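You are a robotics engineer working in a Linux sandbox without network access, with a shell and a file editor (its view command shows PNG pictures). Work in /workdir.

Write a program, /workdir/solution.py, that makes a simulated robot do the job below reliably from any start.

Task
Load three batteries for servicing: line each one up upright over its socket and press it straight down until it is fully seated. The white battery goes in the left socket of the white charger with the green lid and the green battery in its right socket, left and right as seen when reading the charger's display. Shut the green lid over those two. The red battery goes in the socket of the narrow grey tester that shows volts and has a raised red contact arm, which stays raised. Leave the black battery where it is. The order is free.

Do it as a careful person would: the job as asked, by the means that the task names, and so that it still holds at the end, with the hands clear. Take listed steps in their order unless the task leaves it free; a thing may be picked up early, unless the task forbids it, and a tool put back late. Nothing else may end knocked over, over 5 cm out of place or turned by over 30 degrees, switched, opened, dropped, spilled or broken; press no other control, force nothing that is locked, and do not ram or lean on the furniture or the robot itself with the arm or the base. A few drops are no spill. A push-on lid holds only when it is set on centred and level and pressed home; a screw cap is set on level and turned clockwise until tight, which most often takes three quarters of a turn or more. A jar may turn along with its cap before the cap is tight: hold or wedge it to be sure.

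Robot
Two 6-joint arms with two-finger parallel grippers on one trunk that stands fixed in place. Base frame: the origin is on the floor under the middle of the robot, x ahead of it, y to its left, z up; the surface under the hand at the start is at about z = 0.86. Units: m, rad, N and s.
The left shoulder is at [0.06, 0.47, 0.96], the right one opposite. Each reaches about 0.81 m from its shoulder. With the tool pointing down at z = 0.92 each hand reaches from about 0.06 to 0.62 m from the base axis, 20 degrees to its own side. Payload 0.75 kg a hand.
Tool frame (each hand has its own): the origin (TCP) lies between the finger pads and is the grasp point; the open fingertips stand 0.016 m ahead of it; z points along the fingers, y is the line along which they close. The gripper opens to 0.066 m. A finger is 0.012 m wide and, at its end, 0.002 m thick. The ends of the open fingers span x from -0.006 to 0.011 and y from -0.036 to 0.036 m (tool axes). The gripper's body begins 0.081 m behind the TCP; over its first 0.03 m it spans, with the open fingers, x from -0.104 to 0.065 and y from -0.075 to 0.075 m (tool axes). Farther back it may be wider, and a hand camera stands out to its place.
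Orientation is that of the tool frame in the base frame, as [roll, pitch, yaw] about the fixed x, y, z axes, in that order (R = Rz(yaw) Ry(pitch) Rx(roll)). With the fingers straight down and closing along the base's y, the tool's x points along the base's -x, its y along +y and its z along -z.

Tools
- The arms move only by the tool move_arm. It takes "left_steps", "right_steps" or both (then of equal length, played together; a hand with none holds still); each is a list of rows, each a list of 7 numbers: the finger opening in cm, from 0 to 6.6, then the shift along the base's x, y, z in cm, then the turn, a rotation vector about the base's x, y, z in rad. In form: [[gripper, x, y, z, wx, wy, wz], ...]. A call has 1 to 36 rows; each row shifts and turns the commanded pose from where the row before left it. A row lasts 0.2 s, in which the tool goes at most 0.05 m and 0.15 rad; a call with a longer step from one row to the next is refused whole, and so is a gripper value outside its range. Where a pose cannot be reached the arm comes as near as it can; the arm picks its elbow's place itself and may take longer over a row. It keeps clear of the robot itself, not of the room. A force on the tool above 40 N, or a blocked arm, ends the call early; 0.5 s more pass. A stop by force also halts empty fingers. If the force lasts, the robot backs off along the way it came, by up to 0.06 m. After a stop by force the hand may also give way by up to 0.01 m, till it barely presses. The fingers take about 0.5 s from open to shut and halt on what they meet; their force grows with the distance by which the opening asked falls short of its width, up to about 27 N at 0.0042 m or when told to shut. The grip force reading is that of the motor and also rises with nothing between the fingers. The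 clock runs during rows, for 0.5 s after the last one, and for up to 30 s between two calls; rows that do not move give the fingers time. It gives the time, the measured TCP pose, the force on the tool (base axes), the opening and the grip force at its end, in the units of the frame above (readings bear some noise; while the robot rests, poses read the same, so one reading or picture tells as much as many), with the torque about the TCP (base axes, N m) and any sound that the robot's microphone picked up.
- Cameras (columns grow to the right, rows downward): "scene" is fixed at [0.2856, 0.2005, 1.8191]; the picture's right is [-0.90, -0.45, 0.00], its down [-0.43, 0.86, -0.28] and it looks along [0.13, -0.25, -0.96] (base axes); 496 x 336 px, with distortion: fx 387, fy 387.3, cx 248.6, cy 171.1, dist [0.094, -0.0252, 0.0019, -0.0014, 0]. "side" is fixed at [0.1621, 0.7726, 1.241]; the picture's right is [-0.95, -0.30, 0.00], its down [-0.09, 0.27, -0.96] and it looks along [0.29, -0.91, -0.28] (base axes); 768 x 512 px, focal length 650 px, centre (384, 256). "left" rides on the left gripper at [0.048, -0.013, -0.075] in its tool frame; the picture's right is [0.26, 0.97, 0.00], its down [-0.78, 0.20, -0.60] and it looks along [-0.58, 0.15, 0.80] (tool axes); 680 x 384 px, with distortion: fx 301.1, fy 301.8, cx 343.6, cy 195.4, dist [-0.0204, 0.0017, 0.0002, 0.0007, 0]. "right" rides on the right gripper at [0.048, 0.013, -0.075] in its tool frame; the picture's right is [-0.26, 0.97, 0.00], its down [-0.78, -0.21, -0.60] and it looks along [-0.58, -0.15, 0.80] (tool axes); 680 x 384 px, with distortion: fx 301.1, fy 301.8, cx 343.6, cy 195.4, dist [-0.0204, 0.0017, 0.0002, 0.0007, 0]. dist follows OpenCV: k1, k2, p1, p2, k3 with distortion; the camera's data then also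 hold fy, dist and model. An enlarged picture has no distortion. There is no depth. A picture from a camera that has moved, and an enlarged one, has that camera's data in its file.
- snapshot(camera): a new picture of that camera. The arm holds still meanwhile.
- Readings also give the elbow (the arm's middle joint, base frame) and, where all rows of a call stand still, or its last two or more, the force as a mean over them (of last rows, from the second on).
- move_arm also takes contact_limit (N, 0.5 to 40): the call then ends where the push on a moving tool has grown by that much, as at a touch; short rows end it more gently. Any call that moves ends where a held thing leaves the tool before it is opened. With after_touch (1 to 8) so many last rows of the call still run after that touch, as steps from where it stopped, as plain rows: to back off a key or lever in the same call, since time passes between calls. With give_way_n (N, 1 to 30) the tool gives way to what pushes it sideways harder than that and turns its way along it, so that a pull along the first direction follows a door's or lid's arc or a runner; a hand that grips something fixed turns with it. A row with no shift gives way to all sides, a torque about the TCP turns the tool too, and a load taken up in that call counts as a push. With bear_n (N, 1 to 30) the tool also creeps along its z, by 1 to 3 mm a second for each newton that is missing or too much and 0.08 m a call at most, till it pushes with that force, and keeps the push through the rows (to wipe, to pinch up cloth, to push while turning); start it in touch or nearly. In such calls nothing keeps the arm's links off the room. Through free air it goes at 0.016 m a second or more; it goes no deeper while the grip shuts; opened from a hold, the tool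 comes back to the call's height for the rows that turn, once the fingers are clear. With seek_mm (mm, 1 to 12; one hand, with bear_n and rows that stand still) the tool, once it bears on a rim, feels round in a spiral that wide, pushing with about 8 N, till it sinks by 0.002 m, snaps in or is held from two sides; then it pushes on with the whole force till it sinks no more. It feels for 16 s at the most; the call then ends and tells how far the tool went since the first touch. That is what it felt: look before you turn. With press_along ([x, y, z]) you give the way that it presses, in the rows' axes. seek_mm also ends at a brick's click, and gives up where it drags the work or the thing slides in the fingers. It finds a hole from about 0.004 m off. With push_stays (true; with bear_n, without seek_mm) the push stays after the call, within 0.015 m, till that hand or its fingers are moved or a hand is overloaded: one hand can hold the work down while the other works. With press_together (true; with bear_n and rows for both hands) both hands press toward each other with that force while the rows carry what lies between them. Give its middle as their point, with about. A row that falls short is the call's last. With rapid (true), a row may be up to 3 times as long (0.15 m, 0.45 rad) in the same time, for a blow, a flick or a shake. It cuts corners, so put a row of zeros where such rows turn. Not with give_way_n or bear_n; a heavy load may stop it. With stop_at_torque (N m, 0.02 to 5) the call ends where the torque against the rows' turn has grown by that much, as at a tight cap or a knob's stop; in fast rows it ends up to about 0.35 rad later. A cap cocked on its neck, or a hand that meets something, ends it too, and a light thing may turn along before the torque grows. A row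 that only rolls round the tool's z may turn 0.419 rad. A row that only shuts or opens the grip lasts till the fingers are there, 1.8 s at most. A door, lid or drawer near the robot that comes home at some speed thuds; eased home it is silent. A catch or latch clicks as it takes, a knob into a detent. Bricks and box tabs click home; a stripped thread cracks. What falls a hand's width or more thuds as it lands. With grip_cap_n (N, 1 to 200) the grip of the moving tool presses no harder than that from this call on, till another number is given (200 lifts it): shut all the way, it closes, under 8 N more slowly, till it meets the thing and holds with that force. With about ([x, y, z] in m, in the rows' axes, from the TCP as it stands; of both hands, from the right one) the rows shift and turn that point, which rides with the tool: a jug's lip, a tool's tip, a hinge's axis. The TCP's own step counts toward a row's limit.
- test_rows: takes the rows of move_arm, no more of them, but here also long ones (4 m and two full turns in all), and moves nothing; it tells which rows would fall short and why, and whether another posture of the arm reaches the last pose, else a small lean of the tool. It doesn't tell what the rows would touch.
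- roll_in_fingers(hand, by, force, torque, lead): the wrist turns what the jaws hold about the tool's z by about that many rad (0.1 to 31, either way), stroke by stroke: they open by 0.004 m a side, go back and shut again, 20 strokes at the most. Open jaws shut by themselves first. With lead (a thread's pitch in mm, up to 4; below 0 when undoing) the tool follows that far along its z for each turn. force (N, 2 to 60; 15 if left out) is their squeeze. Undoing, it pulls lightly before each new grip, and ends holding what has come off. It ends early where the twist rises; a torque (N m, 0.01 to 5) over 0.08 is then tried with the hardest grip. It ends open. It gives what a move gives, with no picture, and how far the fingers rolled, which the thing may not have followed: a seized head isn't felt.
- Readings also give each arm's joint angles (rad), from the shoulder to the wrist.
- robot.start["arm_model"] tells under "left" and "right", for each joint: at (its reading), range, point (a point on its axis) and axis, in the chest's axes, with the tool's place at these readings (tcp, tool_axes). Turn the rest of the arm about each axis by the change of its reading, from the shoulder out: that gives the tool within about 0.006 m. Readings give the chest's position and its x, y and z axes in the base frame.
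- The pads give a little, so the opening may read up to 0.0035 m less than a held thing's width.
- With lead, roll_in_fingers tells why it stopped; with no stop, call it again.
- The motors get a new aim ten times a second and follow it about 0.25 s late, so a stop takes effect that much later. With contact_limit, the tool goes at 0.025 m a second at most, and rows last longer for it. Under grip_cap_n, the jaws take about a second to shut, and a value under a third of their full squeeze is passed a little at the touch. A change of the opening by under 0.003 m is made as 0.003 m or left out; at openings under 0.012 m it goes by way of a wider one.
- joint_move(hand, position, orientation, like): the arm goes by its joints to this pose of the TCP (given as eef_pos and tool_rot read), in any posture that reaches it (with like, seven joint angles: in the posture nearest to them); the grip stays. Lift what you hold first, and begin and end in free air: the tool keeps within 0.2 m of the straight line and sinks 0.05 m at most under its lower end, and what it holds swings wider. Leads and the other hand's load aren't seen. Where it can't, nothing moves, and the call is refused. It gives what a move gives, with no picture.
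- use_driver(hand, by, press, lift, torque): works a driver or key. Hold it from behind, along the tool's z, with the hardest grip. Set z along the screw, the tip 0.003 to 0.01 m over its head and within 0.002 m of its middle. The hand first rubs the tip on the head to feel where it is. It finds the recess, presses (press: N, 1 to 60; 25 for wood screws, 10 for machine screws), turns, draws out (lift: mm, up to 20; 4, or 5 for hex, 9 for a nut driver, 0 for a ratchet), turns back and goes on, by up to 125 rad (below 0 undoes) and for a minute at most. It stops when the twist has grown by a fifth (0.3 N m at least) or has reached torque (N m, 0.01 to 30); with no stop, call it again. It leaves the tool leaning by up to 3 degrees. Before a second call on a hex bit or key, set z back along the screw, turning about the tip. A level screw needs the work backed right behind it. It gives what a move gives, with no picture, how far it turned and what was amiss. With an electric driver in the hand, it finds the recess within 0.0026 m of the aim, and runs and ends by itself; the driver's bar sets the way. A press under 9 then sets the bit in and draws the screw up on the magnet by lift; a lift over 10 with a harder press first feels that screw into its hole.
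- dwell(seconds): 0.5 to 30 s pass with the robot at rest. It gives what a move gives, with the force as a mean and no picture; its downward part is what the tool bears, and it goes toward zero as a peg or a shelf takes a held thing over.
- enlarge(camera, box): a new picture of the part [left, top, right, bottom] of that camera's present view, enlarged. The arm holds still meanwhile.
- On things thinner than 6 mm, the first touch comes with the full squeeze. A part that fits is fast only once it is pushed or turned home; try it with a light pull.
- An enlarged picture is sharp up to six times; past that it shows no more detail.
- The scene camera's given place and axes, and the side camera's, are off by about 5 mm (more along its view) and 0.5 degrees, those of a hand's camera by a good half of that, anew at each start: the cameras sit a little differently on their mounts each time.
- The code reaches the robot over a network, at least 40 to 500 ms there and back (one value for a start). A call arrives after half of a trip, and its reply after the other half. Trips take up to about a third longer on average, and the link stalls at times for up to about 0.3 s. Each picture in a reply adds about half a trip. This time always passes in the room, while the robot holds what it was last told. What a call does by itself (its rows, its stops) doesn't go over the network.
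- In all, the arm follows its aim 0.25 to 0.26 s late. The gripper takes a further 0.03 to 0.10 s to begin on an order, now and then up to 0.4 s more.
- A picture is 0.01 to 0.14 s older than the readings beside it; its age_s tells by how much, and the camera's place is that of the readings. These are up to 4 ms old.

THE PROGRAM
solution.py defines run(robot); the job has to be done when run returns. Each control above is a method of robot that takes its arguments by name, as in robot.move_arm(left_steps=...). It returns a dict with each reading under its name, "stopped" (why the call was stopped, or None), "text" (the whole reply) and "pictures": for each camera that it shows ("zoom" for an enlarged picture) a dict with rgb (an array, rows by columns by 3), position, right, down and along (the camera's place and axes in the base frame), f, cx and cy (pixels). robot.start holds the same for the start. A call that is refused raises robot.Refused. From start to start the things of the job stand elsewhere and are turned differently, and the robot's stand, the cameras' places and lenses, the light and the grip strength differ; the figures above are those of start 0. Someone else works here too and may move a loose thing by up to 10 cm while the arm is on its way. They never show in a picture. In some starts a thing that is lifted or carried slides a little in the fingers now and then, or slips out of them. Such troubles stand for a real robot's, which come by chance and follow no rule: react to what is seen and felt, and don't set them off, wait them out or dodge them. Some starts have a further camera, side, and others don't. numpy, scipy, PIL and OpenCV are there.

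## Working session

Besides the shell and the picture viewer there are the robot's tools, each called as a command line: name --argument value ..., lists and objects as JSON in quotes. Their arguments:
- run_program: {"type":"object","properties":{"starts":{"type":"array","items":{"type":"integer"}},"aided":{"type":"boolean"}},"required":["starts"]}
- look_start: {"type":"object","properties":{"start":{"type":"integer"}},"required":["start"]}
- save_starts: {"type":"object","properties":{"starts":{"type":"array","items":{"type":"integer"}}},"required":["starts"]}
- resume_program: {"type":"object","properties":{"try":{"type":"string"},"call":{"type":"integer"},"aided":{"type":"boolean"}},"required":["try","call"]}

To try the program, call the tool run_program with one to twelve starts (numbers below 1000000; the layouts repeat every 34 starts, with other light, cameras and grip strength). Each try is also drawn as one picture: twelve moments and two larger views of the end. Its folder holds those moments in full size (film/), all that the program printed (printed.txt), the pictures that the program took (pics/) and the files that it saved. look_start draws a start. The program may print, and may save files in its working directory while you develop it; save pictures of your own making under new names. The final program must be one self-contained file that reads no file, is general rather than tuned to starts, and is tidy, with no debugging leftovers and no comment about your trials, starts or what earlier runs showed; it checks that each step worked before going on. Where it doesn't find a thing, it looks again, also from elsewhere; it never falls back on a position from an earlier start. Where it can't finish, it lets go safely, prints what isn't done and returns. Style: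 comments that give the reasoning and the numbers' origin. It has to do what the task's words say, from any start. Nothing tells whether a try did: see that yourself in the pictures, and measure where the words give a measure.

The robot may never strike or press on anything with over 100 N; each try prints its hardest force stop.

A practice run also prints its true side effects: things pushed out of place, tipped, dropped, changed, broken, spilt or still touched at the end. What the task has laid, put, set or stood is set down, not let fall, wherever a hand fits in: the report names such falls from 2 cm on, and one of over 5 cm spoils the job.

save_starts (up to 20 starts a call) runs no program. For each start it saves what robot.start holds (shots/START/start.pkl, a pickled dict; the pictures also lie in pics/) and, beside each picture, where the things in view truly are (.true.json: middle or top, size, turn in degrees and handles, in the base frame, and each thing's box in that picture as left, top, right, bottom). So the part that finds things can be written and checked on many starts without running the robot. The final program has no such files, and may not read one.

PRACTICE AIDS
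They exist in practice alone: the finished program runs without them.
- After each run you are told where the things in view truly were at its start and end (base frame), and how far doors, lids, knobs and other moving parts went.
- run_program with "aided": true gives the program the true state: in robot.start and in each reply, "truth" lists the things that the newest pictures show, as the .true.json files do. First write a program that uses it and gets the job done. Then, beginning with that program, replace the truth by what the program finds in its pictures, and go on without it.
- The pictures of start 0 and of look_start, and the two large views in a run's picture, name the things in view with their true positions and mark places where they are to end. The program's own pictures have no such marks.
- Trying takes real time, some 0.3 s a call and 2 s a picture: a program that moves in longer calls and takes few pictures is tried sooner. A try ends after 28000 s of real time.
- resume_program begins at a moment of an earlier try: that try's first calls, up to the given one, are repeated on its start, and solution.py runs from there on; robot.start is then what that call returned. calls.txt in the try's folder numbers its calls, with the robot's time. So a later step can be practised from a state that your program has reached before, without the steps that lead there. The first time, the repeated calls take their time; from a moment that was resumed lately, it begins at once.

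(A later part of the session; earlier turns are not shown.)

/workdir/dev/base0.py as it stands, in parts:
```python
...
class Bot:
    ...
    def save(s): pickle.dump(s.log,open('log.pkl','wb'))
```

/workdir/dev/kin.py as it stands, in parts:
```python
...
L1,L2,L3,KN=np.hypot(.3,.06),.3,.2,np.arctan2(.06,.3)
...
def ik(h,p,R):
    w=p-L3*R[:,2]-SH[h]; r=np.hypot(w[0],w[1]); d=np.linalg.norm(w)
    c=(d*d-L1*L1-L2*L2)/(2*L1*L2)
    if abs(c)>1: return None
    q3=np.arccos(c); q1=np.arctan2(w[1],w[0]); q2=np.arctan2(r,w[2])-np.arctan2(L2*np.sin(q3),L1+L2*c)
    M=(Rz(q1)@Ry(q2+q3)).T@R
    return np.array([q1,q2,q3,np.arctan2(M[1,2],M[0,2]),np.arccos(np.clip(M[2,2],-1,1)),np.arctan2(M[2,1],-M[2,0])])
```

View /tmp/m1.png

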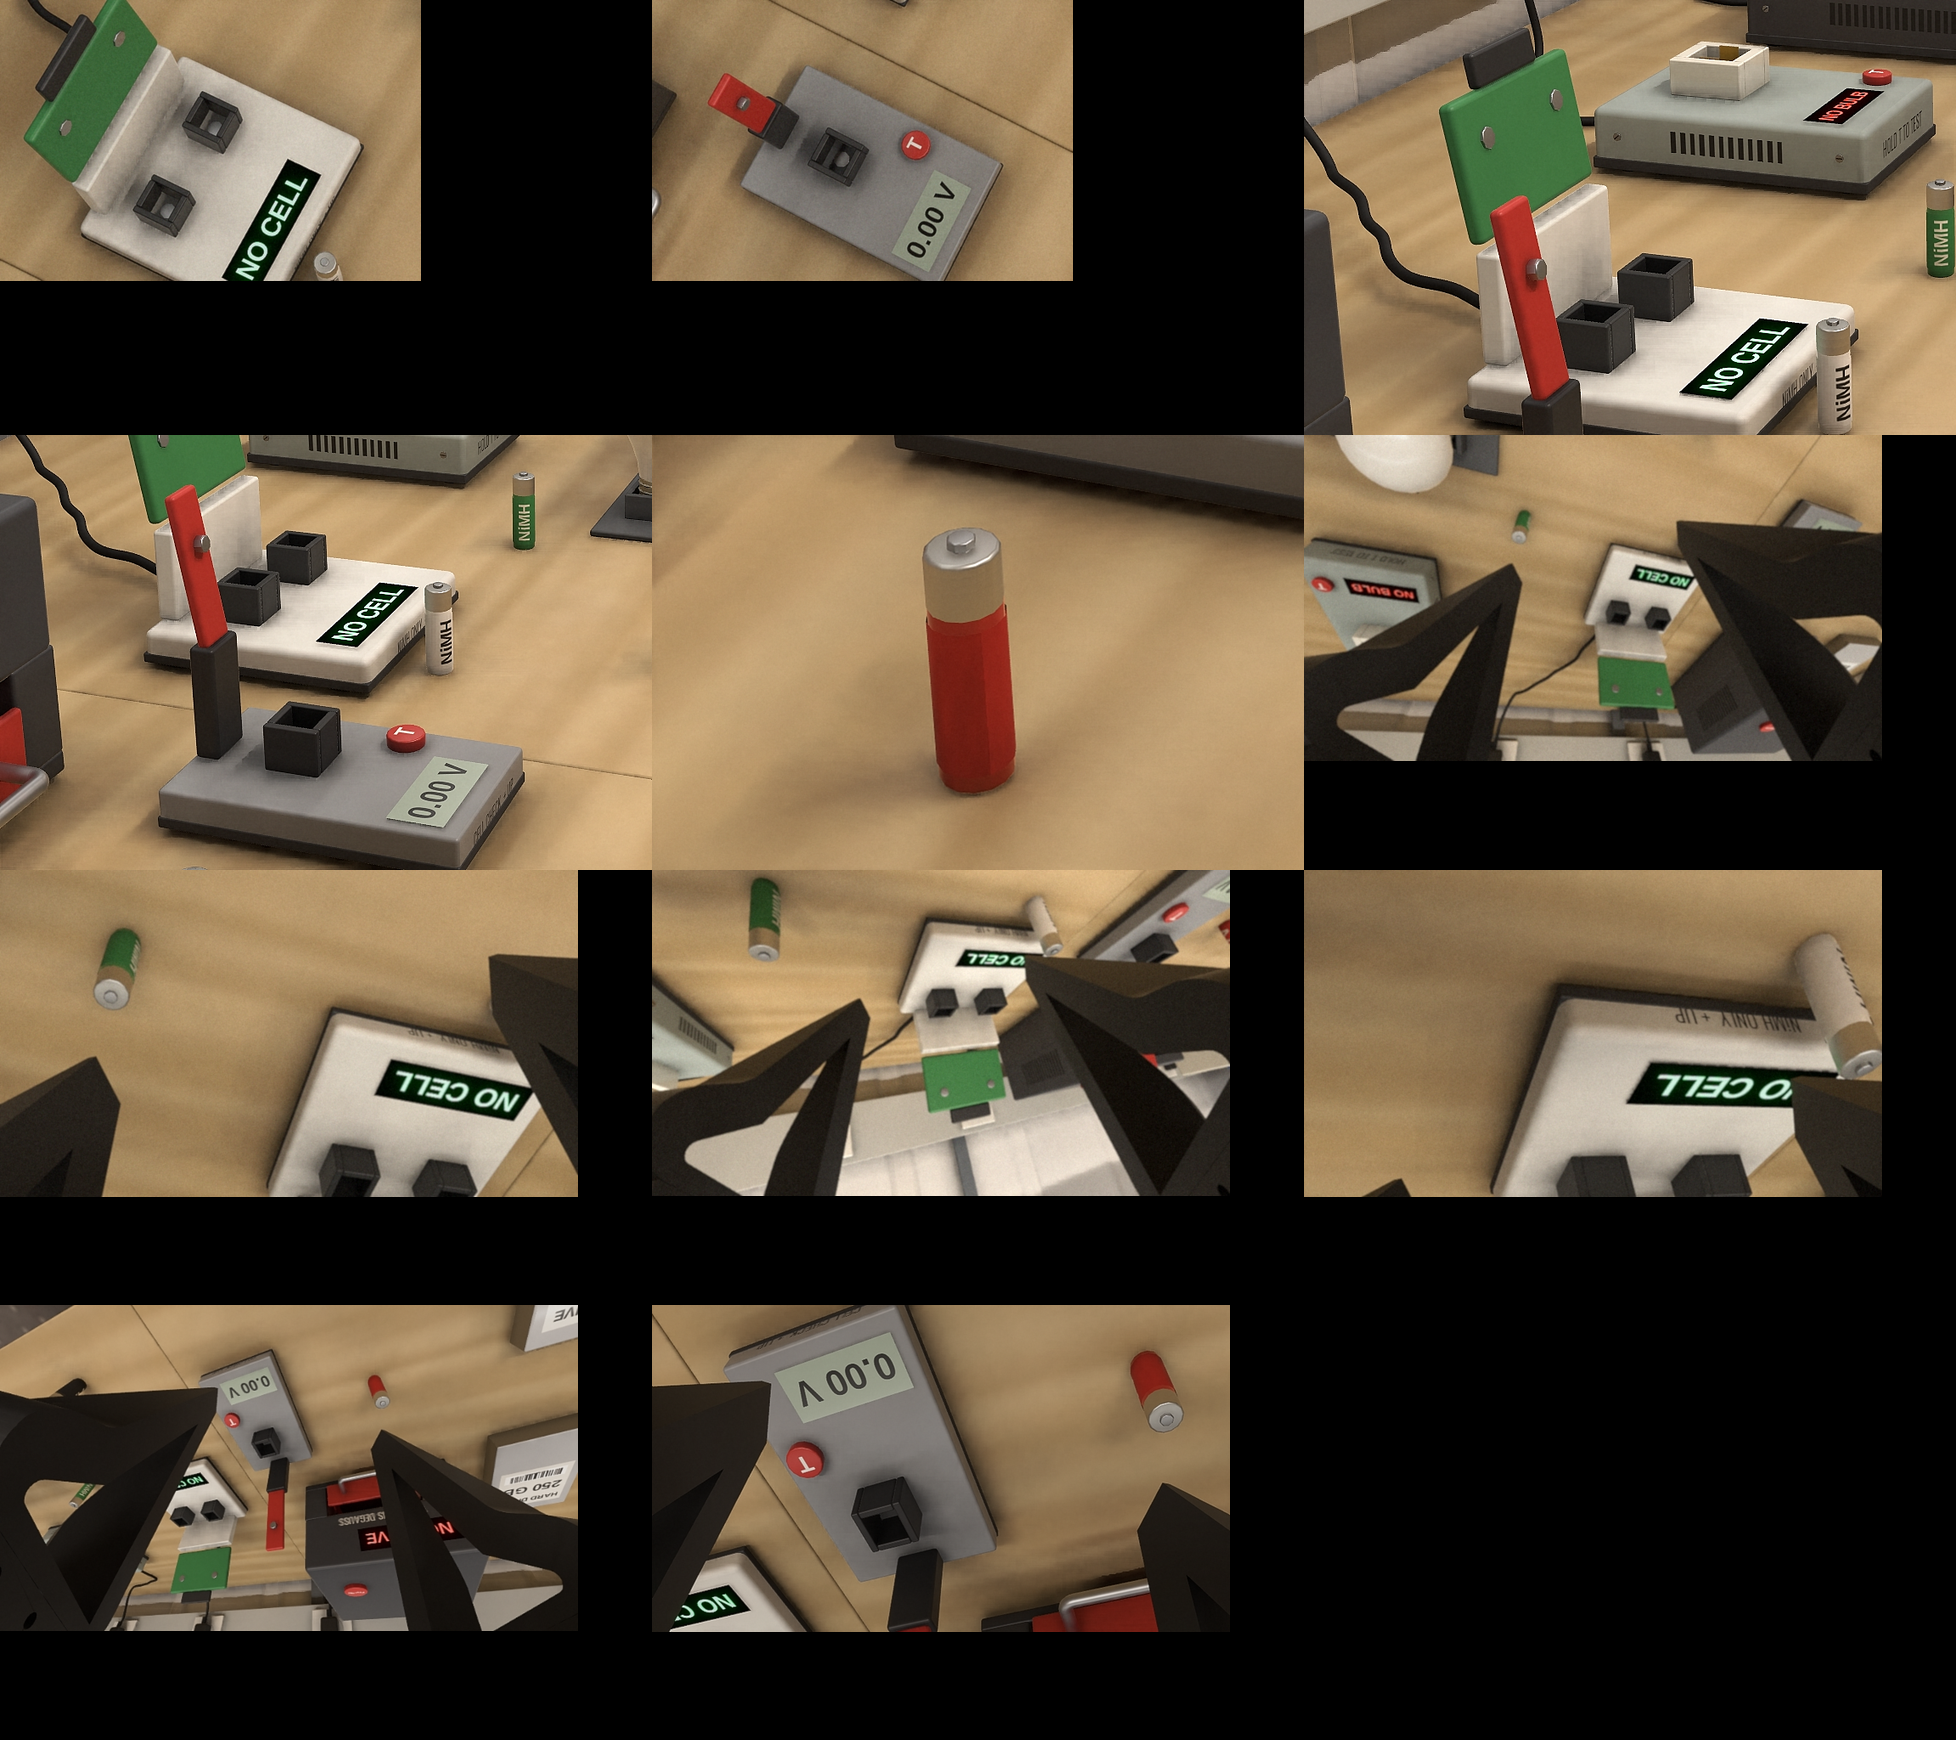

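View /tmp/m.png

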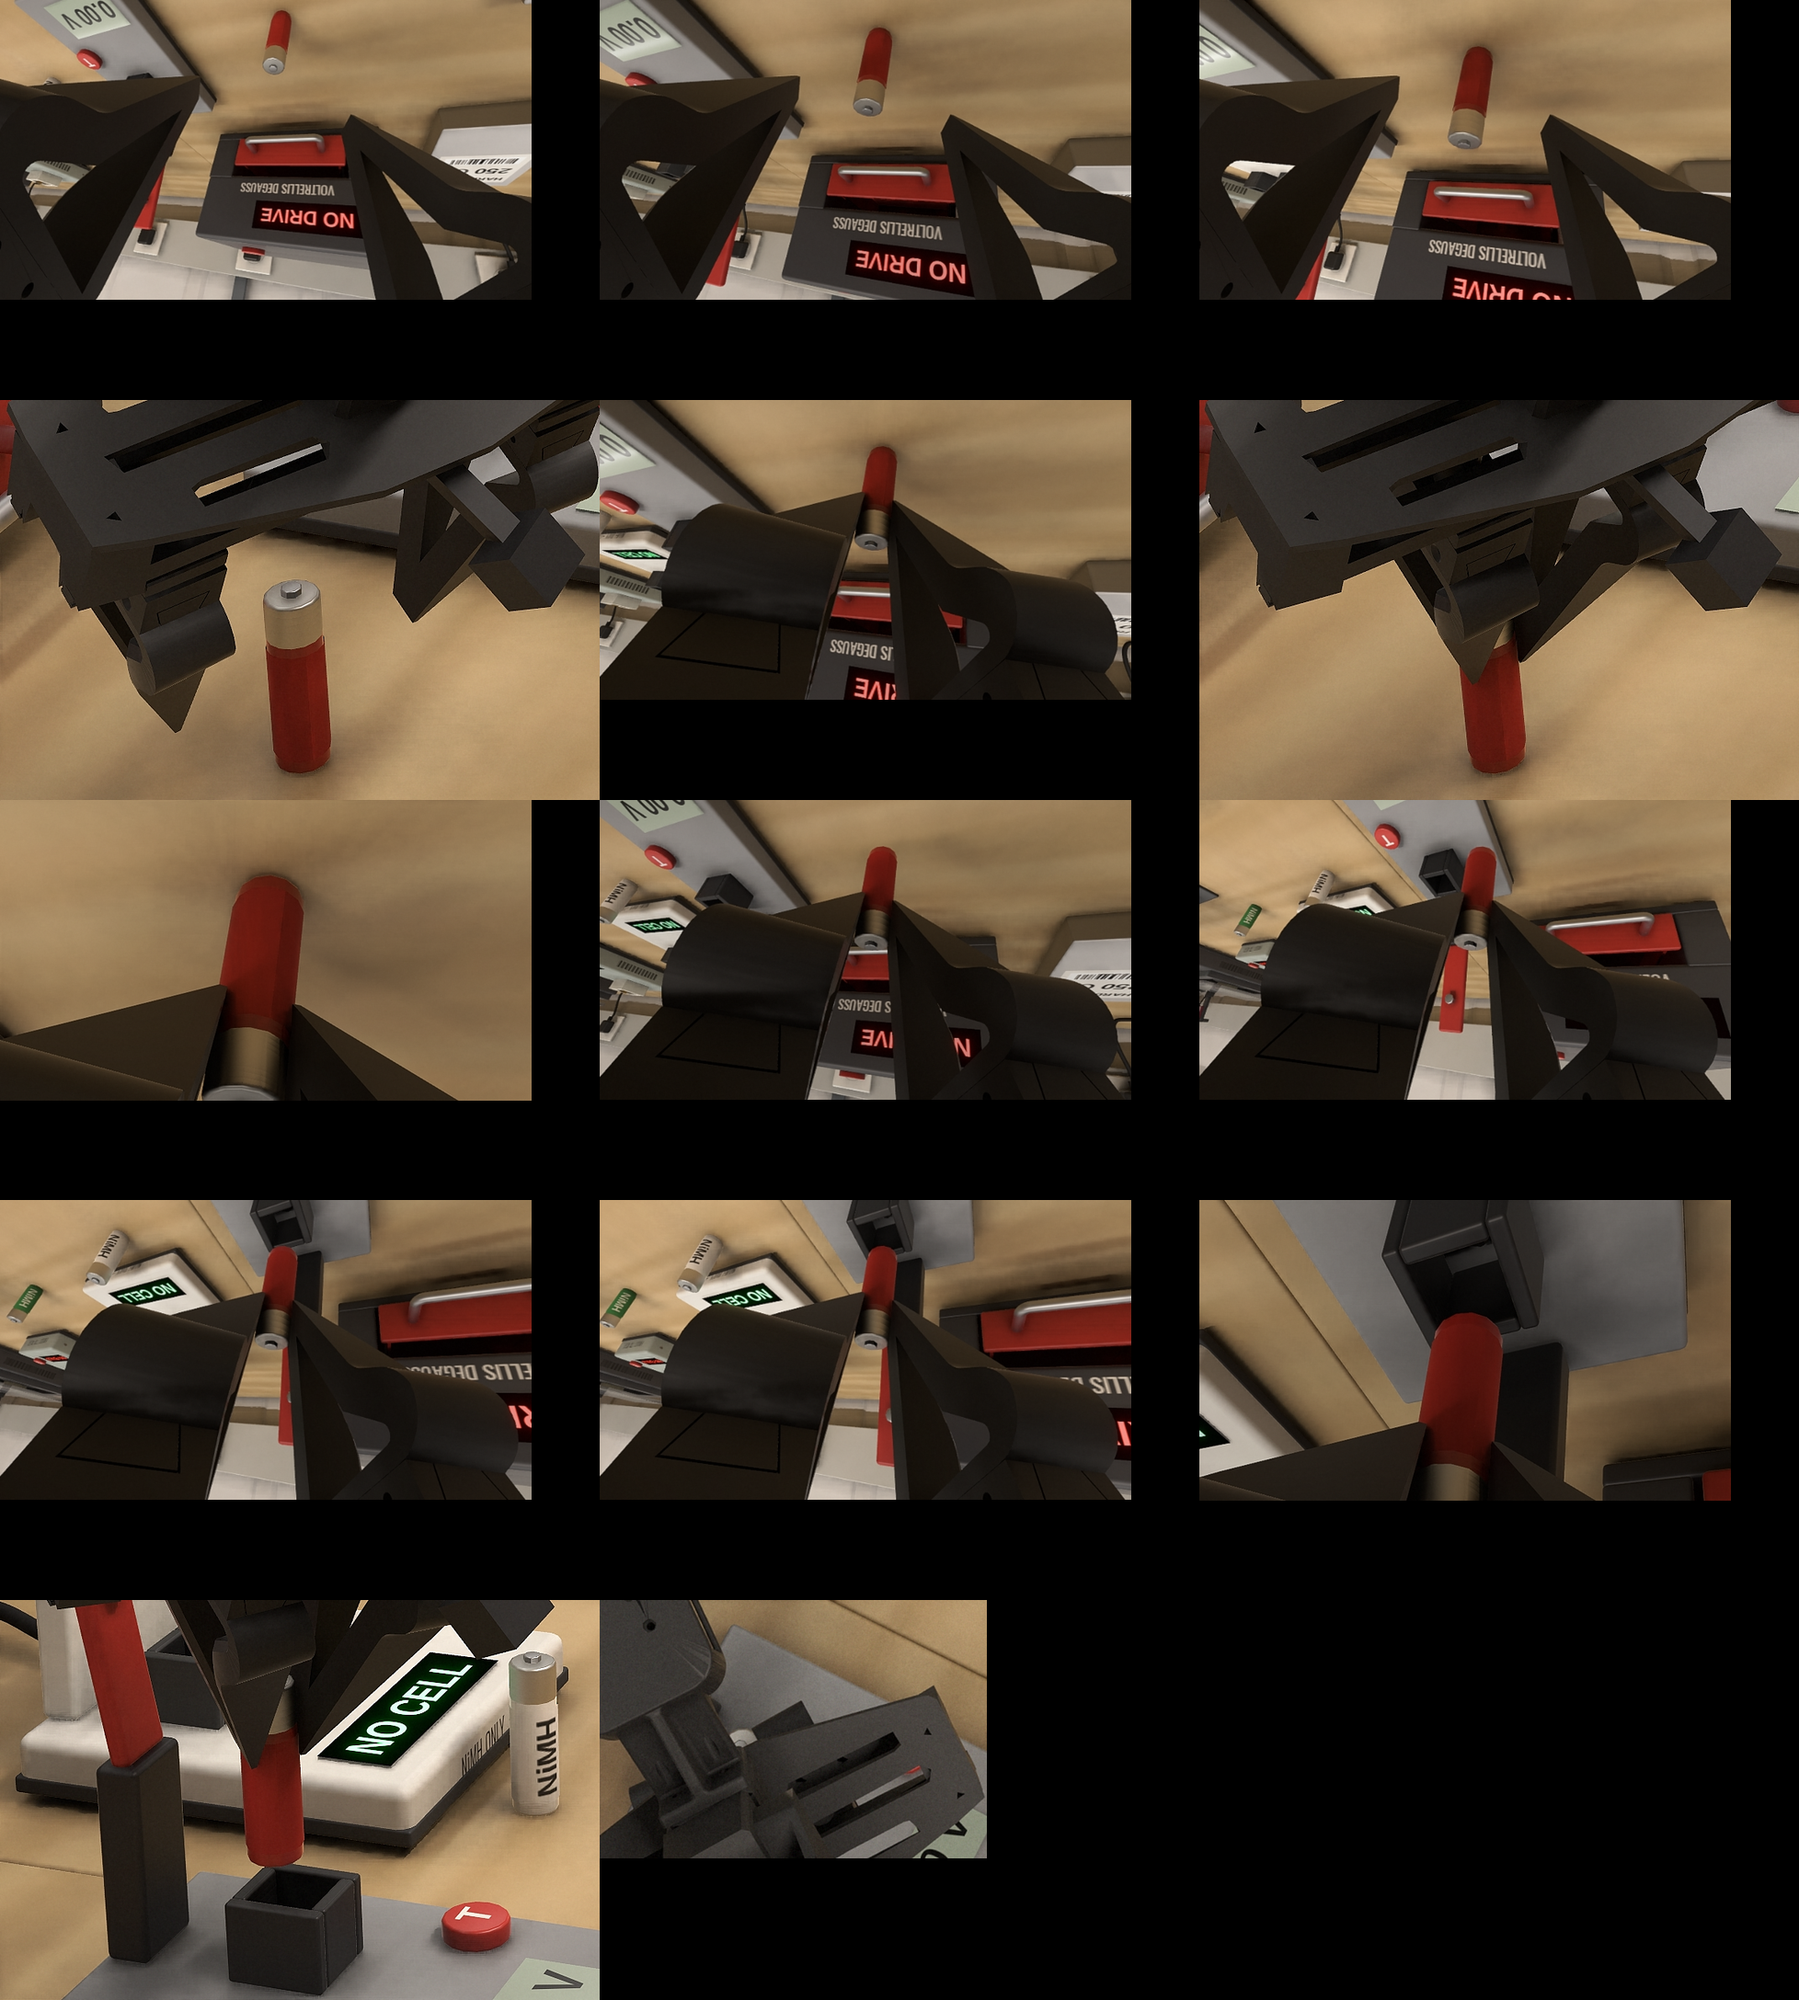

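```bash
cd /workdir
cat > dev/p_geom.py <<'E'
# ----------------------------------------------------------------------------------------------
# Geometry
# ----------------------------------------------------------------------------------------------
UP = np.array([0.0, 0.0, 1.0])


def unit(v):
    v = np.asarray(v, float)
    return v / np.maximum(np.linalg.norm(v, axis=-1, keepdims=True), 1e-12)


def turn(vector):
    return Rotation.from_rotvec(vector).as_matrix()


def turn_of(matrix):
    return Rotation.from_matrix(matrix).as_rotvec()


def about_y(a):
    return np.array([[np.cos(a), 0, np.sin(a)], [0, 1, 0], [-np.sin(a), 0, np.cos(a)]])


def about_z(a):
    return np.array([[np.cos(a), -np.sin(a), 0], [np.sin(a), np.cos(a), 0], [0, 0, 1]])


def turn_between(a, b):
    """The shortest turn that takes direction a to direction b."""
    axis = np.cross(a, b)
    return turn(unit(axis) * np.arctan2(np.linalg.norm(axis), np.dot(a, b)))


class Pose:
    """A rigid placement: pose(x) = R x + p."""

    def __init__(self, p=(0, 0, 0), R=np.eye(3)):
        self.p, self.R = np.array(p, float), np.array(R, float)

    def __call__(self, points):
        return np.asarray(points, float) @ self.R.T + self.p

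    def __matmul__(self, other):
        return Pose(self(other.p), self.R @ other.R)

    def inv(self):
        return Pose(-self.R.T @ self.p, self.R.T)

    def shifted(self, d):
        return Pose(self.p + d, self.R)

    def nudged(self, step, pivot):
        """Shifted by step[:3] and turned by the rotation vector step[3:] about the point pivot."""
        R = turn(step[3:])
        return Pose(pivot + R @ (self.p - pivot) + step[:3], R @ self.R)
E
cat > dev/p_shapes.py <<'E'
# ----------------------------------------------------------------------------------------------
# Shapes: each can be hit by rays, and gives its outline as seen from a point
# ----------------------------------------------------------------------------------------------
def spaced(a, b, step):
    n = max(1, int(np.linalg.norm(b - a) / step))
    return a + np.outer((np.arange(n) + 0.5) / n, b - a)


class Hull:
    """A convex solid, given by its corners, with its edges rounded by `bevel`."""

    def __init__(self, corners, colour, bevel=0.0, weight=1.0, pose=None):
        self.colour, self.bevel, self.weight, self.pose = colour, bevel, weight, pose or Pose()
        corners = np.array(corners, float)
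        hull = ConvexHull(corners)
        self.corners, planes = corners, hull.equations
        self.edges = [(corners[np.intersect1d(hull.simplices[i], hull.simplices[j])], planes[[i, j]])
                      for i, near in enumerate(hull.neighbors) for j in near
                      if j > i and planes[i, :3] @ planes[j, :3] < 0.999]
        self.planes = np.unique(planes.round(7), axis=0) - [0, 0, 0, bevel]
        if bevel:
            # A chamfer along each edge stands for its rounding when rays are cast.
            normals = unit([faces[:, :3].sum(0) for _, faces in self.edges])
            offsets = -(corners @ normals.T).max(0) - bevel
            self.planes = np.vstack([self.planes, np.c_[normals, offsets]])

    def placed(self, pose):
        twin = copy.copy(self)
        twin.pose = pose @ self.pose
        return twin

    def hit(self, eye, rays):
        """Distance along each ray to the solid (inf for a miss)."""
        height = self.planes[:, :3] @ self.pose.inv()(eye) + self.planes[:, 3]
        slope = rays @ self.pose.R @ self.planes[:, :3].T
        t = -height / np.where(slope == 0, 1e-12, slope)
        enter, leave = np.where(slope < 0, t, 0).max(1), np.where(slope < 0, np.inf, t).min(1)
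        return np.where(enter < leave, enter, np.inf)

    def outline(self, eye, step):
        """Points of the silhouette, and the outward normal at each."""
        eye, points, normals = self.pose.inv()(eye), [], []
        for (a, b), faces in self.edges:
            facing = faces[:, :3] @ eye + faces[:, 3] - self.bevel
            if facing[0] * facing[1] < 0:
                n = unit(np.cross(b - a, eye - a))
                n *= np.sign(n @ (a - self.corners.mean(0)))
                line = spaced(a, b, step) + self.bevel * n
                points.append(line)
                normals.append(np.tile(n, (len(line), 1)))
        return self.pose(np.vstack(points)), np.vstack(normals) @ self.pose.R.T


def box(xs, ys, zs, colour, bevel=0.0, weight=1.0, pose=None):
    spans = [(low + bevel, high - bevel) for low, high in (xs, ys, zs)]
    return Hull(list(itertools.product(*spans)), colour, bevel, weight, pose)


class Rod(Hull):
    """A round solid along z."""

    def __init__(self, radius, zs, colour, weight=1.0, pose=None, cap=None):
        self.radius, self.zs, self.cap = radius, zs, cap
        self.colour, self.weight, self.pose = colour, weight, pose or Pose()
        a = np.arange(24) * np.pi / 12
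        self.planes = np.vstack([np.c_[np.cos(a), np.sin(a), 0 * a, 0 * a - radius],
                                 [[0, 0, -1, zs[0]], [0, 0, 1, -zs[1]]]])

    def outline(self, eye, step):
        eye, r = self.pose.inv()(eye), self.radius
        toward, half = np.arctan2(eye[1], eye[0]), np.arccos(min(1.0, r / np.hypot(*eye[:2])))
        points, normals = [], []
        for a in (toward - half, toward + half):
            n = np.array([np.cos(a), np.sin(a), 0])
            points.append(spaced(r * n + self.zs[0] * UP, r * n + self.zs[1] * UP, step))
            normals.append(np.tile(n, (len(points[-1]), 1)))
        # Of an end that faces the eye the far arc is silhouette, of one that doesn't the near arc.
        for z, out in zip(self.zs, (-1, 1)):
            faces = (eye[2] - z) * out > 0
            middle, span = (toward + np.pi, np.pi - half) if faces else (toward, half)
            count = max(3, int(2 * span * r / step))
            a = middle + span * ((np.arange(count) + 0.5) / count * 2 - 1)
            rim = np.c_[r * np.cos(a), r * np.sin(a), 0 * a + z]
            n = unit(np.cross(np.c_[-np.sin(a), np.cos(a), 0 * a], eye - rim))
            points.append(rim)
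            normals.append(n * np.sign(((rim - np.mean(self.zs) * UP) * n).sum(1))[:, None])
        return self.pose(np.vstack(points)), np.vstack(normals) @ self.pose.R.T


def cast(shapes, eye, rays):
    """For each ray the distance to the first shape it meets, and that shape's index (-1: none)."""
    depths = np.array([s.hit(eye, rays) for s in shapes])
    nearest = depths.min(0)
    return nearest, np.where(np.isfinite(nearest), depths.argmin(0), -1)
E
cat > dev/p_view.py <<'E'
# ----------------------------------------------------------------------------------------------
# Pictures
# ----------------------------------------------------------------------------------------------
class View:
    """A picture without its lens distortion, and the camera's pose as given with it."""

    def __init__(self, picture):
        rgb = np.ascontiguousarray(picture["rgb"]).astype(np.float32)
        self.f = np.array([picture["f"], picture.get("fy", picture["f"])], float)
        self.centre = np.array([picture["cx"], picture["cy"]]) - 0.5  # pixel middles lie at +0.5
        self.size = np.array(rgb.shape[1::-1])
        self.valid = np.ones(rgb.shape[:2], bool)
        if picture.get("dist") is not None:
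            K = np.array([[self.f[0], 0, self.centre[0]], [0, self.f[1], self.centre[1]], [0, 0, 1]])
            maps = cv2.initUndistortRectifyMap(K, np.array(picture["dist"], float), None, K,
                                               tuple(int(n) for n in self.size), cv2.CV_32FC1)
            rgb = cv2.remap(rgb, *maps, cv2.INTER_CUBIC, borderMode=cv2.BORDER_REPLICATE)
            self.valid = np.all([(m >= 0) & (m <= n - 1) for m, n in zip(maps, self.size)], axis=0)
        self.rgb = np.clip(rgb, 0, 255)
        u, _, vt = np.linalg.svd(np.array([picture["right"], picture["down"], picture["along"]]).T)
        self.given = Pose(picture["position"], u @ vt)
        self._slopes = {}

    def pixels(self, local):
        """Where points in the camera's frame show."""
        return local[..., :2] / np.maximum(local[..., 2:], 1e-4) * self.f + self.centre

    def rays(self, pixels):
        flat = (np.asarray(pixels, float) - self.centre) / self.f
        return unit(np.concatenate([flat, np.ones_like(flat[..., :1])], axis=-1))

    def shows(self, pixels, margin=3):
        inside = np.all((pixels >= margin) & (pixels <= self.size - 1 - margin), axis=-1)
        at = np.clip(pixels, 0, self.size - 1).astype(int)
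        return inside & self.valid[at[..., 1], at[..., 0]]

    def slopes(self, blur):
        """Colour gradients (x then y, three channels each) of the picture blurred by so many pixels.

        They are relative to the local brightness and saturate at about a 25 % step, so that an edge
        counts alike in any light and a strong edge cannot outvote several fair ones.
        """
        if blur not in self._slopes:
            smooth = cv2.GaussianBlur(self.rgb, (0, 0), blur)
            g = np.dstack([cv2.Sobel(smooth, -1, 1, 0), cv2.Sobel(smooth, -1, 0, 1)]) * (2.5 * blur / 8)
            knee = 0.25 * (cv2.GaussianBlur(smooth.mean(2), (0, 0), 2 * blur) + 25) * np.sqrt(3)
            self._slopes[blur] = g / np.sqrt((g * g).sum(2) + knee * knee)[..., None]
        return self._slopes[blur]


def sample(image, pixels):
    """Bilinear values of the image at pixels (any leading shape); zero outside it."""
    flat = pixels.reshape(-1, 2).astype(np.float32)
    grid = np.zeros((-(-len(flat) // 1000) * 1000, 2), np.float32)  # remap takes no long rows
    grid[:len(flat)] = flat
    values = cv2.remap(image, grid.reshape(-1, 1000, 2), None, cv2.INTER_LINEAR)
    return values.reshape(len(grid), -1)[:len(flat)].reshape(*pixels.shape[:-1], -1)


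class Edges:
    """The visible outline points of some shapes (in the camera's frame), with the colour step expected
    across each. `others` may hide them or lie behind them; where nothing does, the bench shows."""

    def __init__(self, view, shapes, others=(), spacing=5.0):
        eye, everything = np.zeros(3), [*shapes, *others]
        parts = [(i, *s.outline(eye, spacing * np.linalg.norm(s.middle()) / view.f[0]))
                 for i, s in enumerate(shapes) if s.weight and s.middle()[2] > 0.015]
        parts = parts or [(0, np.zeros((0, 3)), np.zeros((0, 3)))]
        owner = np.concatenate([np.full(len(p), i) for i, p, _ in parts])
        points, outward = (np.vstack([part[k] for part in parts]) for k in (1, 2))
        pixels = view.pixels(points)
        normals = unit(outward[:, :2] / view.f)
        keep = (points[:, 2] > 0.015) & view.shows(pixels)
        owner, points, pixels, normals = owner[keep], points[keep], pixels[keep], normals[keep]
        # An outline point shows if its own shape lies just inside it and nothing nearer just outside.
        _, inner = cast(everything, eye, view.rays(pixels - 1.2 * normals))
        depth, outer = cast(everything, eye, view.rays(pixels + 1.2 * normals))
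        colours = np.array([s.colour for s in everything] + [WOOD], float)
        step = colours[outer] - colours[owner]
        contrast = np.linalg.norm(step, axis=1) / np.linalg.norm(colours[outer] + colours[owner] + 50, axis=1)
        keep = (inner == owner) & (depth > np.linalg.norm(points, axis=1) - 0.0025) & (contrast > 0.08)
        self.owner, self.points, self.pixels, self.normals = owner[keep], points[keep], pixels[keep], normals[keep]
        self.step = unit(step[keep])
        self.weight = np.array([s.weight for s in shapes])[self.owner] * np.minimum(1, contrast[keep] / 0.2)
        self.pattern = np.hstack([self.normals[:, :1] * self.step, self.normals[:, 1:] * self.step])

    def __len__(self):
        return len(self.points)

    def agreement(self, view, blur, pixels=None):
        """How well the picture's gradients match the expected ones, point by point (1 at best)."""
        pixels = self.pixels if pixels is None else pixels
        at = np.rint(np.clip(pixels, 0, view.size - 1)).astype(int)
        seen = view.slopes(blur)[at[..., 1], at[..., 0]]
        return (seen * self.pattern).sum(-1) * np.all(np.abs(at - pixels) < 1, axis=-1)

    def offsets(self, view, reach):
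        """How far along its normal the picture's edge lies from each point, and how clear it is (0 to 1)."""
        t = np.arange(-reach - 3, reach + 3.01, 0.5)
        line = self.pixels[:, None] + t[:, None] * self.normals[:, None]
        side = self.normals[:, None, ::-1] * [1, -1]
        colour = sum(sample(view.rgb, line + k * side) for k in (-1.5, 0, 1.5)) / 3
        slope = gaussian_filter1d(colour, 2.0, axis=1, order=1, mode="nearest") * 2
        along = (slope * self.step[:, None]).sum(2)
        strength = along.clip(0) * (along / (np.linalg.norm(slope, axis=2) + 1e-6)) ** 2
        peak = (strength[:, 1:-1] >= strength[:, :-2]) & (strength[:, 1:-1] > strength[:, 2:])
        knee = 0.04 * (gaussian_filter1d(colour.mean(2), 4.0, axis=1, mode="nearest") + 25)
        clear = (strength ** 2 / (strength ** 2 + knee ** 2))[:, 1:-1] * peak * (np.abs(t[1:-1]) <= reach)
        clear *= view.shows(line[:, 1:-1], 2)
        best = (clear * np.exp(-0.5 * (t[1:-1] / reach) ** 2)).argmax(1)
        rows = np.arange(len(self))
        a, b, c = (along[rows, best + k] for k in range(3))
        fine = np.clip(0.5 * (a - c) / np.minimum(a - 2 * b + c, -1e-6), -1, 1)
        return t[best + 1] + 0.5 * fine, clear[rows, best]

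    def jacobian(self, view, pivot):
        """Pixels along the normal for a shift, and a turn about pivot, of the shapes (camera axes)."""
        m = self.normals * view.f
        g = np.c_[m, -(m * self.points[:, :2]).sum(1) / self.points[:, 2]] / self.points[:, 2:]
        return np.hstack([g, np.cross(self.points - pivot, g)])


Fit = collections.namedtuple("Fit", "pose share spread count")


def refine(view, shapes, pose, prior, sigma, others=(), reaches=(8, 5, 3, 2, 2), pivot=(0, 0, 0)):
    """Fit the pose (in the camera's frame) of a set of shapes to the picture's edges.

    sigma: how far the pose may lie from `prior`, as three shifts and three turns in the shapes' own
    axes about their point `pivot`. Gives the pose, the share of the outline that was found within
    1.5 pixels of it, the covariance of those six numbers and the number of outline points.
    """
    share, covariance, count = 0.0, np.diag(np.square(sigma)), 0
    for reach in reaches:
        edges = Edges(view, [s.placed(pose) for s in shapes], others)
        count = len(edges)
        if count < 8:
            return Fit(pose, 0.0, covariance, count)
        gap, clear = edges.offsets(view, reach)
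        axes, centre = block_diag(prior.R, prior.R), pose(pivot)
        J = edges.jacobian(view, centre) @ axes
        off = np.r_[centre - prior(pivot), turn_of(pose.R @ prior.R.T)] @ axes
        stiff, step = 1 / np.square(sigma), np.zeros(6)
        # Neighbouring points share their errors, so each counts as being good to 1.5 pixels only.
        for scale in np.array([1.0, 0.6, 0.4, 0.3, 0.3]) * reach:
            w = edges.weight * clear / (1 + ((gap - J @ step) / scale) ** 2) ** 2 / 1.5 ** 2
            covariance = np.linalg.inv(J.T @ (w[:, None] * J) + np.diag(stiff))
            step = covariance @ (J.T @ (w * gap) - stiff * off)
        pose = pose.nudged(axes @ step, centre)
        share = np.average(clear * (np.abs(gap - J @ step) < 1.5), weights=edges.weight)
    return Fit(pose, share, covariance, count)
E
python3 - <<'E'
import re
s=open('/workdir/dev/p_shapes.py').read()
s=s.replace('''    def hit(self, eye, rays):''','''    def middle(self):
        return self.pose(self.corners.mean(0))

    def hit(self, eye, rays):''')
s=s.replace('''        a = np.arange(24) * np.pi / 12
''','''        self.corners = np.outer(zs, UP)
        a = np.arange(24) * np.pi / 12
''').replace(", cap=None","").replace("self.radius, self.zs, self.cap = radius, zs, cap","self.radius, self.zs = radius, zs")
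open('/workdir/dev/p_shapes.py','w').write(s)
E
cat > dev/p_head.py <<'E'
import collections
import copy
import itertools

import cv2
import numpy as np
from scipy.linalg import block_diag
from scipy.ndimage import gaussian_filter1d
from scipy.spatial import ConvexHull
from scipy.spatial.transform import Rotation
E
cat > dev/tools.py <<'E'
import pickle,json,glob,os
from PIL import Image
np.set_printoptions(precision=4,suppress=True,linewidth=200)
def loadpic(path):
    d=json.load(open(path.replace('.png','.json'))); d['rgb']=np.array(Image.open(path).convert('RGB')); return d
def draw(view,shapes,others=(),up=1,reach=2,img=None,gain=1):
    im=img if img is not None else cv2.resize(np.clip(255*(view.rgb/255)**(1/gain),0,255).astype(np.uint8),None,fx=up,fy=up,interpolation=cv2.INTER_CUBIC)
    e=Edges(view,shapes,others)
    if len(e)==0: return im
    gap,clear=e.offsets(view,reach)
    for p,g,c in zip(e.pixels,gap,clear):
        col=(0,255,255) if (c>.5 and abs(g)<1) else (255,0,255)
        cv2.circle(im,tuple(int(v) for v in np.rint(((p+.5)*up-.5)*16)),14,col,-1,cv2.LINE_AA,4)
    return im
def mont(ims,cols,out='/tmp/m.png',scale=1):
    ims=[Image.open(f) if isinstance(f,str) else Image.fromarray(np.asarray(f).astype(np.uint8)) for f in ims]
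    if scale!=1: ims=[i.resize((int(i.width*scale),int(i.height*scale)),Image.LANCZOS) for i in ims]
    w=max(i.width for i in ims);h=max(i.height for i in ims)
    M=Image.new('RGB',(w*cols,h*((len(ims)+cols-1)//cols)))
    for i,im in enumerate(ims): M.paste(im,((i%cols)*w,(i//cols)*h))
    M.save(out)
def truth(s):
    out=[];seen=set()
    for f in sorted(glob.glob(f'/workdir/shots/{s}/pics/*.true.json')):
        for t in json.load(open(f))['things']:
            key=(t['name'],tuple(t.get('centre',t.get('top'))))
            if key not in seen: seen.add(key); out.append(t)
    g=lambda n:[np.array(t['centre']) for t in out if t['name']==n]
    w=[np.array(t['top']) for t in out if t['name']=='battery charger first well'][0]
    c=w-[.02,.03,.022]; r=g('rechargeable battery'); a=g('alkaline battery')
    r=sorted(r,key=lambda p:-p[1]); a=sorted(a,key=lambda p:-p[1]); f=lambda p:np.r_[p[:2],.86]
    return dict(charger=c,tester=c+[-.1,.17,0],white=f(r[0]),green=f(r[1]),red=f(a[0]),black=c+[-.21,-.02,0])
E
cat > dev/load.py <<'E'
def load(g,*names):
    for n in names: exec(compile(open(f'/workdir/dev/{n}.py').read(),n,'exec'),g)
E
cat > dev/fitdims.py <<'E'
import sys; sys.path.insert(0,'/workdir/dev')
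from load import load; load(globals(),'p_head','p_geom','p_shapes','p_view','tools')
WOOD=(175,135,85); BLACK=(38,34,31); WHITE=(195,182,168); GREY=(118,108,102); GREEN=(52,100,42); RED=(160,40,28); LCD=(160,160,130); SCREEN=(8,14,6)
D=dict(so=13,sh=42,sr=1,br=4,bx=65,by=65,pl=65.5,pz=5,wx0=50,wx1=62,wy=45,wz=73,wr=2,dx0=-54,dx1=-30,dy0=-42,dy1=42,
 l0=2,l1=68,ly=45,lz0=-3,lz1=3,lr=2,h0=66,h1=80,hy=18,hz0=0,hz1=8,
 tbx=70,tby=42.5,tr=3,tplx=70.5,tply=43,px0=50,px1=62,py=10,pz1=76,tdx0=-58,tdx1=-34,tdy0=-24,tdy1=34,ar0=0,ar1=66,ay=8,az0=-2.5,az1=2.5,btr=8,btz=28)
if os.path.exists('/tmp/D.json'): D.update(json.load(open('/tmp/D.json')))
def models(D):
    d={k:v/1000 for k,v in D.items()}; g=type('o',(),d)
    sock=lambda x,y:box((x-g.so,x+g.so),(y-g.so,y+g.so),(.022,g.sh),BLACK,g.sr)
    lid=Pose([.062,0,.076],about_y(np.radians(100.2))@about_z(np.pi))
    arm=Pose([.062,0,.079],about_y(np.radians(100.1))@about_z(np.pi))
    ch=[sock(.02,.03),sock(.02,-.03),box((-g.bx,g.bx),(-g.by,g.by),(0,.022),WHITE,g.br),box((-g.pl,g.pl),(-g.pl,g.pl),(0,g.pz),BLACK,.001),
        box((g.wx0,g.wx1),(-g.wy,g.wy),(.02,g.wz),WHITE,g.wr),box((g.dx0,g.dx1),(g.dy0,g.dy1),(.0219,.0224),SCREEN),
        box((g.l0,g.l1),(-g.ly,g.ly),(g.lz0,g.lz1),GREEN,g.lr,pose=lid),box((g.h0,g.h1),(-g.hy,g.hy),(g.hz0,g.hz1),BLACK,.0015,pose=lid)]
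    te=[sock(.02,0),box((-g.tbx,g.tbx),(-g.tby,g.tby),(0,.022),GREY,g.tr),box((-g.tplx,g.tplx),(-g.tply,g.tply),(0,g.pz),BLACK,.001),
        box((g.px0,g.px1),(-g.py,g.py),(.022,g.pz1),BLACK,.0015),box((g.tdx0,g.tdx1),(g.tdy0,g.tdy1),(.0219,.0224),LCD),
        box((g.ar0,g.ar1),(-g.ay,g.ay),(g.az0,g.az1),RED,.0015,pose=arm),Rod(g.btr,(.022,g.btz),RED,pose=Pose([-.018,-.028,0]))]
    return [s.placed(Pose([.55,0,.86])) for s in ch]+[s.placed(Pose([.45,.17,.86])) for s in te]
def coarse(v,shapes,pose,rad):
    e=Edges(v,[s.placed(pose) for s in shapes],spacing=8)
    g=np.arange(-rad,rad+1,2.); sh=np.stack(np.meshgrid(g,g),-1).reshape(-1,2); best=None
    c=e.pixels.mean(0)
    for a in np.radians([-6,-4,-2,0,2,4,6]):
        px=(e.pixels-c)@about_z(a)[:2,:2].T+c
        sc=e.agreement(v,3.0,px[None]+sh[:,None])@e.weight
        if best is None or sc.max()>best[0]: best=(sc.max(),a,sh[sc.argmax()])
    r0=v.rays(c); R=turn_between(r0,v.rays(c+best[2]))@turn(r0*best[1])
    return Pose(R=R)@pose
if __name__=='__main__':
    fs=[f'runs/006_start0/pics/{n}.png' for n in ['004_zoom','005_zoom','006_zoom','007_zoom','012_zoom','015_zoom','022_zoom','046_zoom','047_zoom']]+[f'runs/003_start0/pics/{n}.png' for n in ['001_zoom','002_zoom','003_zoom','004_zoom']]+['runs/004_start0/pics/019_left.png','runs/006_start0/pics/014_right.png','runs/006_start0/pics/021_left.png']
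    V=[View(loadpic(f)) for f in fs]; M=models(D); P=[];piv=np.array([.52,.05,.89])
    for v in V:
        p0=v.given.inv(); p=coarse(v,M,p0,70)
        fit=refine(v,M,p,p0,[.01]*3+([.05]*3 if v.f[0]<1000 else [.01]*3),reaches=(12,8,6,4),pivot=v.given.p); P.append(fit.pose); print(round(fit.share,2),fit.count,end='; ')
    keys=list(D); K=len(keys)
    for it,reach in enumerate([10,8,6,4,3,3,2,2]):
        M=models(D); H=np.zeros((K+6*len(V),)*2); b=np.zeros(len(H)); Ms=[models({**D,k:D[k]+.05}) for k in keys]
        for n,(v,p) in enumerate(zip(V,P)):
            S=[s.placed(p) for s in M]; e=Edges(v,S); gap,clear=e.offsets(v,reach)
            J=np.zeros((len(e),len(H))); axes=block_diag(p.R,p.R); J[:,K+6*n:K+6*n+6]=e.jacobian(v,p(v.given.p))@axes
            g=e.jacobian(v,np.zeros(3))[:,:3]; nn=unit(g)
            def support(s,idx):
                if isinstance(s,Rod):
                    l=nn[idx]@p.R@s.pose.R; return (p(s.pose(s.corners))@nn[idx].T).max(0)+s.radius*np.hypot(l[:,0],l[:,1])
                return (p(s.pose(s.corners))@nn[idx].T).max(0)+s.bevel
            for o in np.unique(e.owner):
                idx=e.owner==o; s0=support(M[o],idx)
                for k in range(K): J[idx,k]=(support(Ms[k][o],idx)-s0)/.05*np.linalg.norm(g[idx],axis=1)
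            w=clear/(1+(gap/(reach*.5))**2)**2
            H+=J.T@(w[:,None]*J); b+=J.T@(w*gap)
            st=1/np.square([.004]*3+([.06]*3 if v.f[0]<1000 else [.01]*3)); p0=v.given.inv(); off=np.r_[p(v.given.p)-p0(v.given.p),turn_of(p.R@p0.R.T)]@axes
            sl=slice(K+6*n,K+6*n+6); H[sl,sl]+=np.diag(st); b[sl]-=st*off
        H[:K,:K]+=np.eye(K)*.3; x=np.linalg.solve(H,b)
        for k,dv in zip(keys,x): D[k]=max(D[k]+dv,.3) if k in('sr','br','wr','lr','tr') else D[k]+dv
        D['lr']=min(D['lr'],(D['lz1']-D['lz0'])/2-.2)
        P=[p.nudged(block_diag(p.R,p.R)@x[K+6*n:K+6*n+6],p(v.given.p)) for n,(v,p) in enumerate(zip(V,P))]
    sd=np.sqrt(np.diag(np.linalg.inv(H)))
    print(); print({k:f'{D[k]:.1f}({s:.1f})' for k,s in zip(keys,sd)}); json.dump(D,open('/tmp/D.json','w'))
    M=models(D)
    for f,v,p in zip(fs,V,P): c=p.inv(); print(f[-12:],np.round((c.p-v.given.p)*1000,1),np.round(np.degrees(turn_of(c.R@v.given.R.T)),2))
    mont([draw(V[i],[s.placed(P[i]) for s in M]) for i in (2,3,4,6,7,13)],2)
E
python3 dev/fitdims.py
```

```text
0.71 504; 0.45 410; 0.52 702; 0.52 931; 0.78 346; 0.61 376; 0.53 511; 0.43 451; 0.36 1088; 0.5 686; 0.5 592; 0.71 403; 0.5 354; 0.26 293; 0.55 434; 0.51 457; 
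{'so': '12.9(0.0)', 'sh': '42.1(0.1)', 'sr': '0.4(0.1)', 'br': '3.3(0.3)', 'bx': '63.8(0.1)', 'by': '64.1(0.1)', 'pl': '64.2(0.1)', 'pz': '8.0(0.3)', 'wx0': '51.8(1.3)', 'wx1': '64.0(1.2)', 'wy': '50.3(0.4)', 'wz': '75.5(1.1)', 'wr': '7.9(0.8)', 'dx0': '-53.6(0.1)', 'dx1': '-30.2(0.1)', 'dy0': '-38.6(0.7)', 'dy1': '41.8(0.1)', 'l0': '0.3(0.2)', 'l1': '62.6(0.2)', 'ly': '50.0(0.2)', 'lz0': '-4.3(0.3)', 'lz1': '5.0(0.4)', 'lr': '4.5(1.0)', 'h0': '59.3(1.8)', 'h1': '78.4(0.1)', 'hy': '24.7(0.1)', 'hz0': '-2.2(0.3)', 'hz1': '3.2(0.2)', 'tbx': '70.4(0.1)', 'tby': '42.7(0.1)', 'tr': '3.0(0.1)', 'tplx': '70.4(0.1)', 'tply': '43.3(0.1)', 'px0': '52.7(0.1)', 'px1': '61.5(0.1)', 'py': '11.4(0.1)', 'pz1': '75.8(0.1)', 'tdx0': '-60.8(0.1)', 'tdx1': '-35.0(0.1)', 'tdy0': '-19.9(0.1)', 'tdy1': '35.5(0.1)', 'ar0': '-3.8(0.1)', 'ar1': '66.7(0.1)', 'ay': '9.8(0.1)', 'az0': '-2.5(0.1)', 'az1': '2.9(0.1)', 'btr': '8.7(0.0)', 'btz': '27.3(0.1)'}
004_zoom.png [-0.7 -7.2 -8.2] [-0.33  0.04 -0.17]
005_zoom.png [  1.7  -4.6 -10.5] [-0.49  0.2  -0.13]
006_zoom.png [-1.8  4.4  2.2] [ 0.05 -0.11 -0.35]
007_zoom.png [-0.7  3.7  2. ] [ 0.06 -0.12 -0.41]
012_zoom.png [ 0.6 -0.7  3.2] [ 0.87  2.49 -3.46]
015_zoom.png [-0.1 -2.   3.7] [ 1.66  3.22 -4.02]
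022_zoom.png [5.9 4.2 5.4] [ 0.2   1.35 -0.49]
046_zoom.png [-1.7  0.7 -0.9] [ 0.39 -0.63 -0.07]
047_zoom.png [1.8 5.3 0. ] [-0.09 -0.13 -0.62]
001_zoom.png [-1.8  4.3  2.3] [ 0.05 -0.11 -0.35]
002_zoom.png [2.9 6.4 1.1] [-0.09 -0.   -0.68]
003_zoom.png [-1.9 -6.  -7.5] [-0.36 -0.04 -0.24]
004_zoom.png [  0.1  -3.8 -10.3] [-0.54  0.1  -0.13]
019_left.png [ 1.5  2.3 -0.6] [ 0.44  0.05 -1.09]
14_right.png [-1.1 -0.9  0. ] [ 1.92  2.62 -4.24]
021_left.png [ 1.9 -1.6  2.4] [0.9  0.47 0.05]
```

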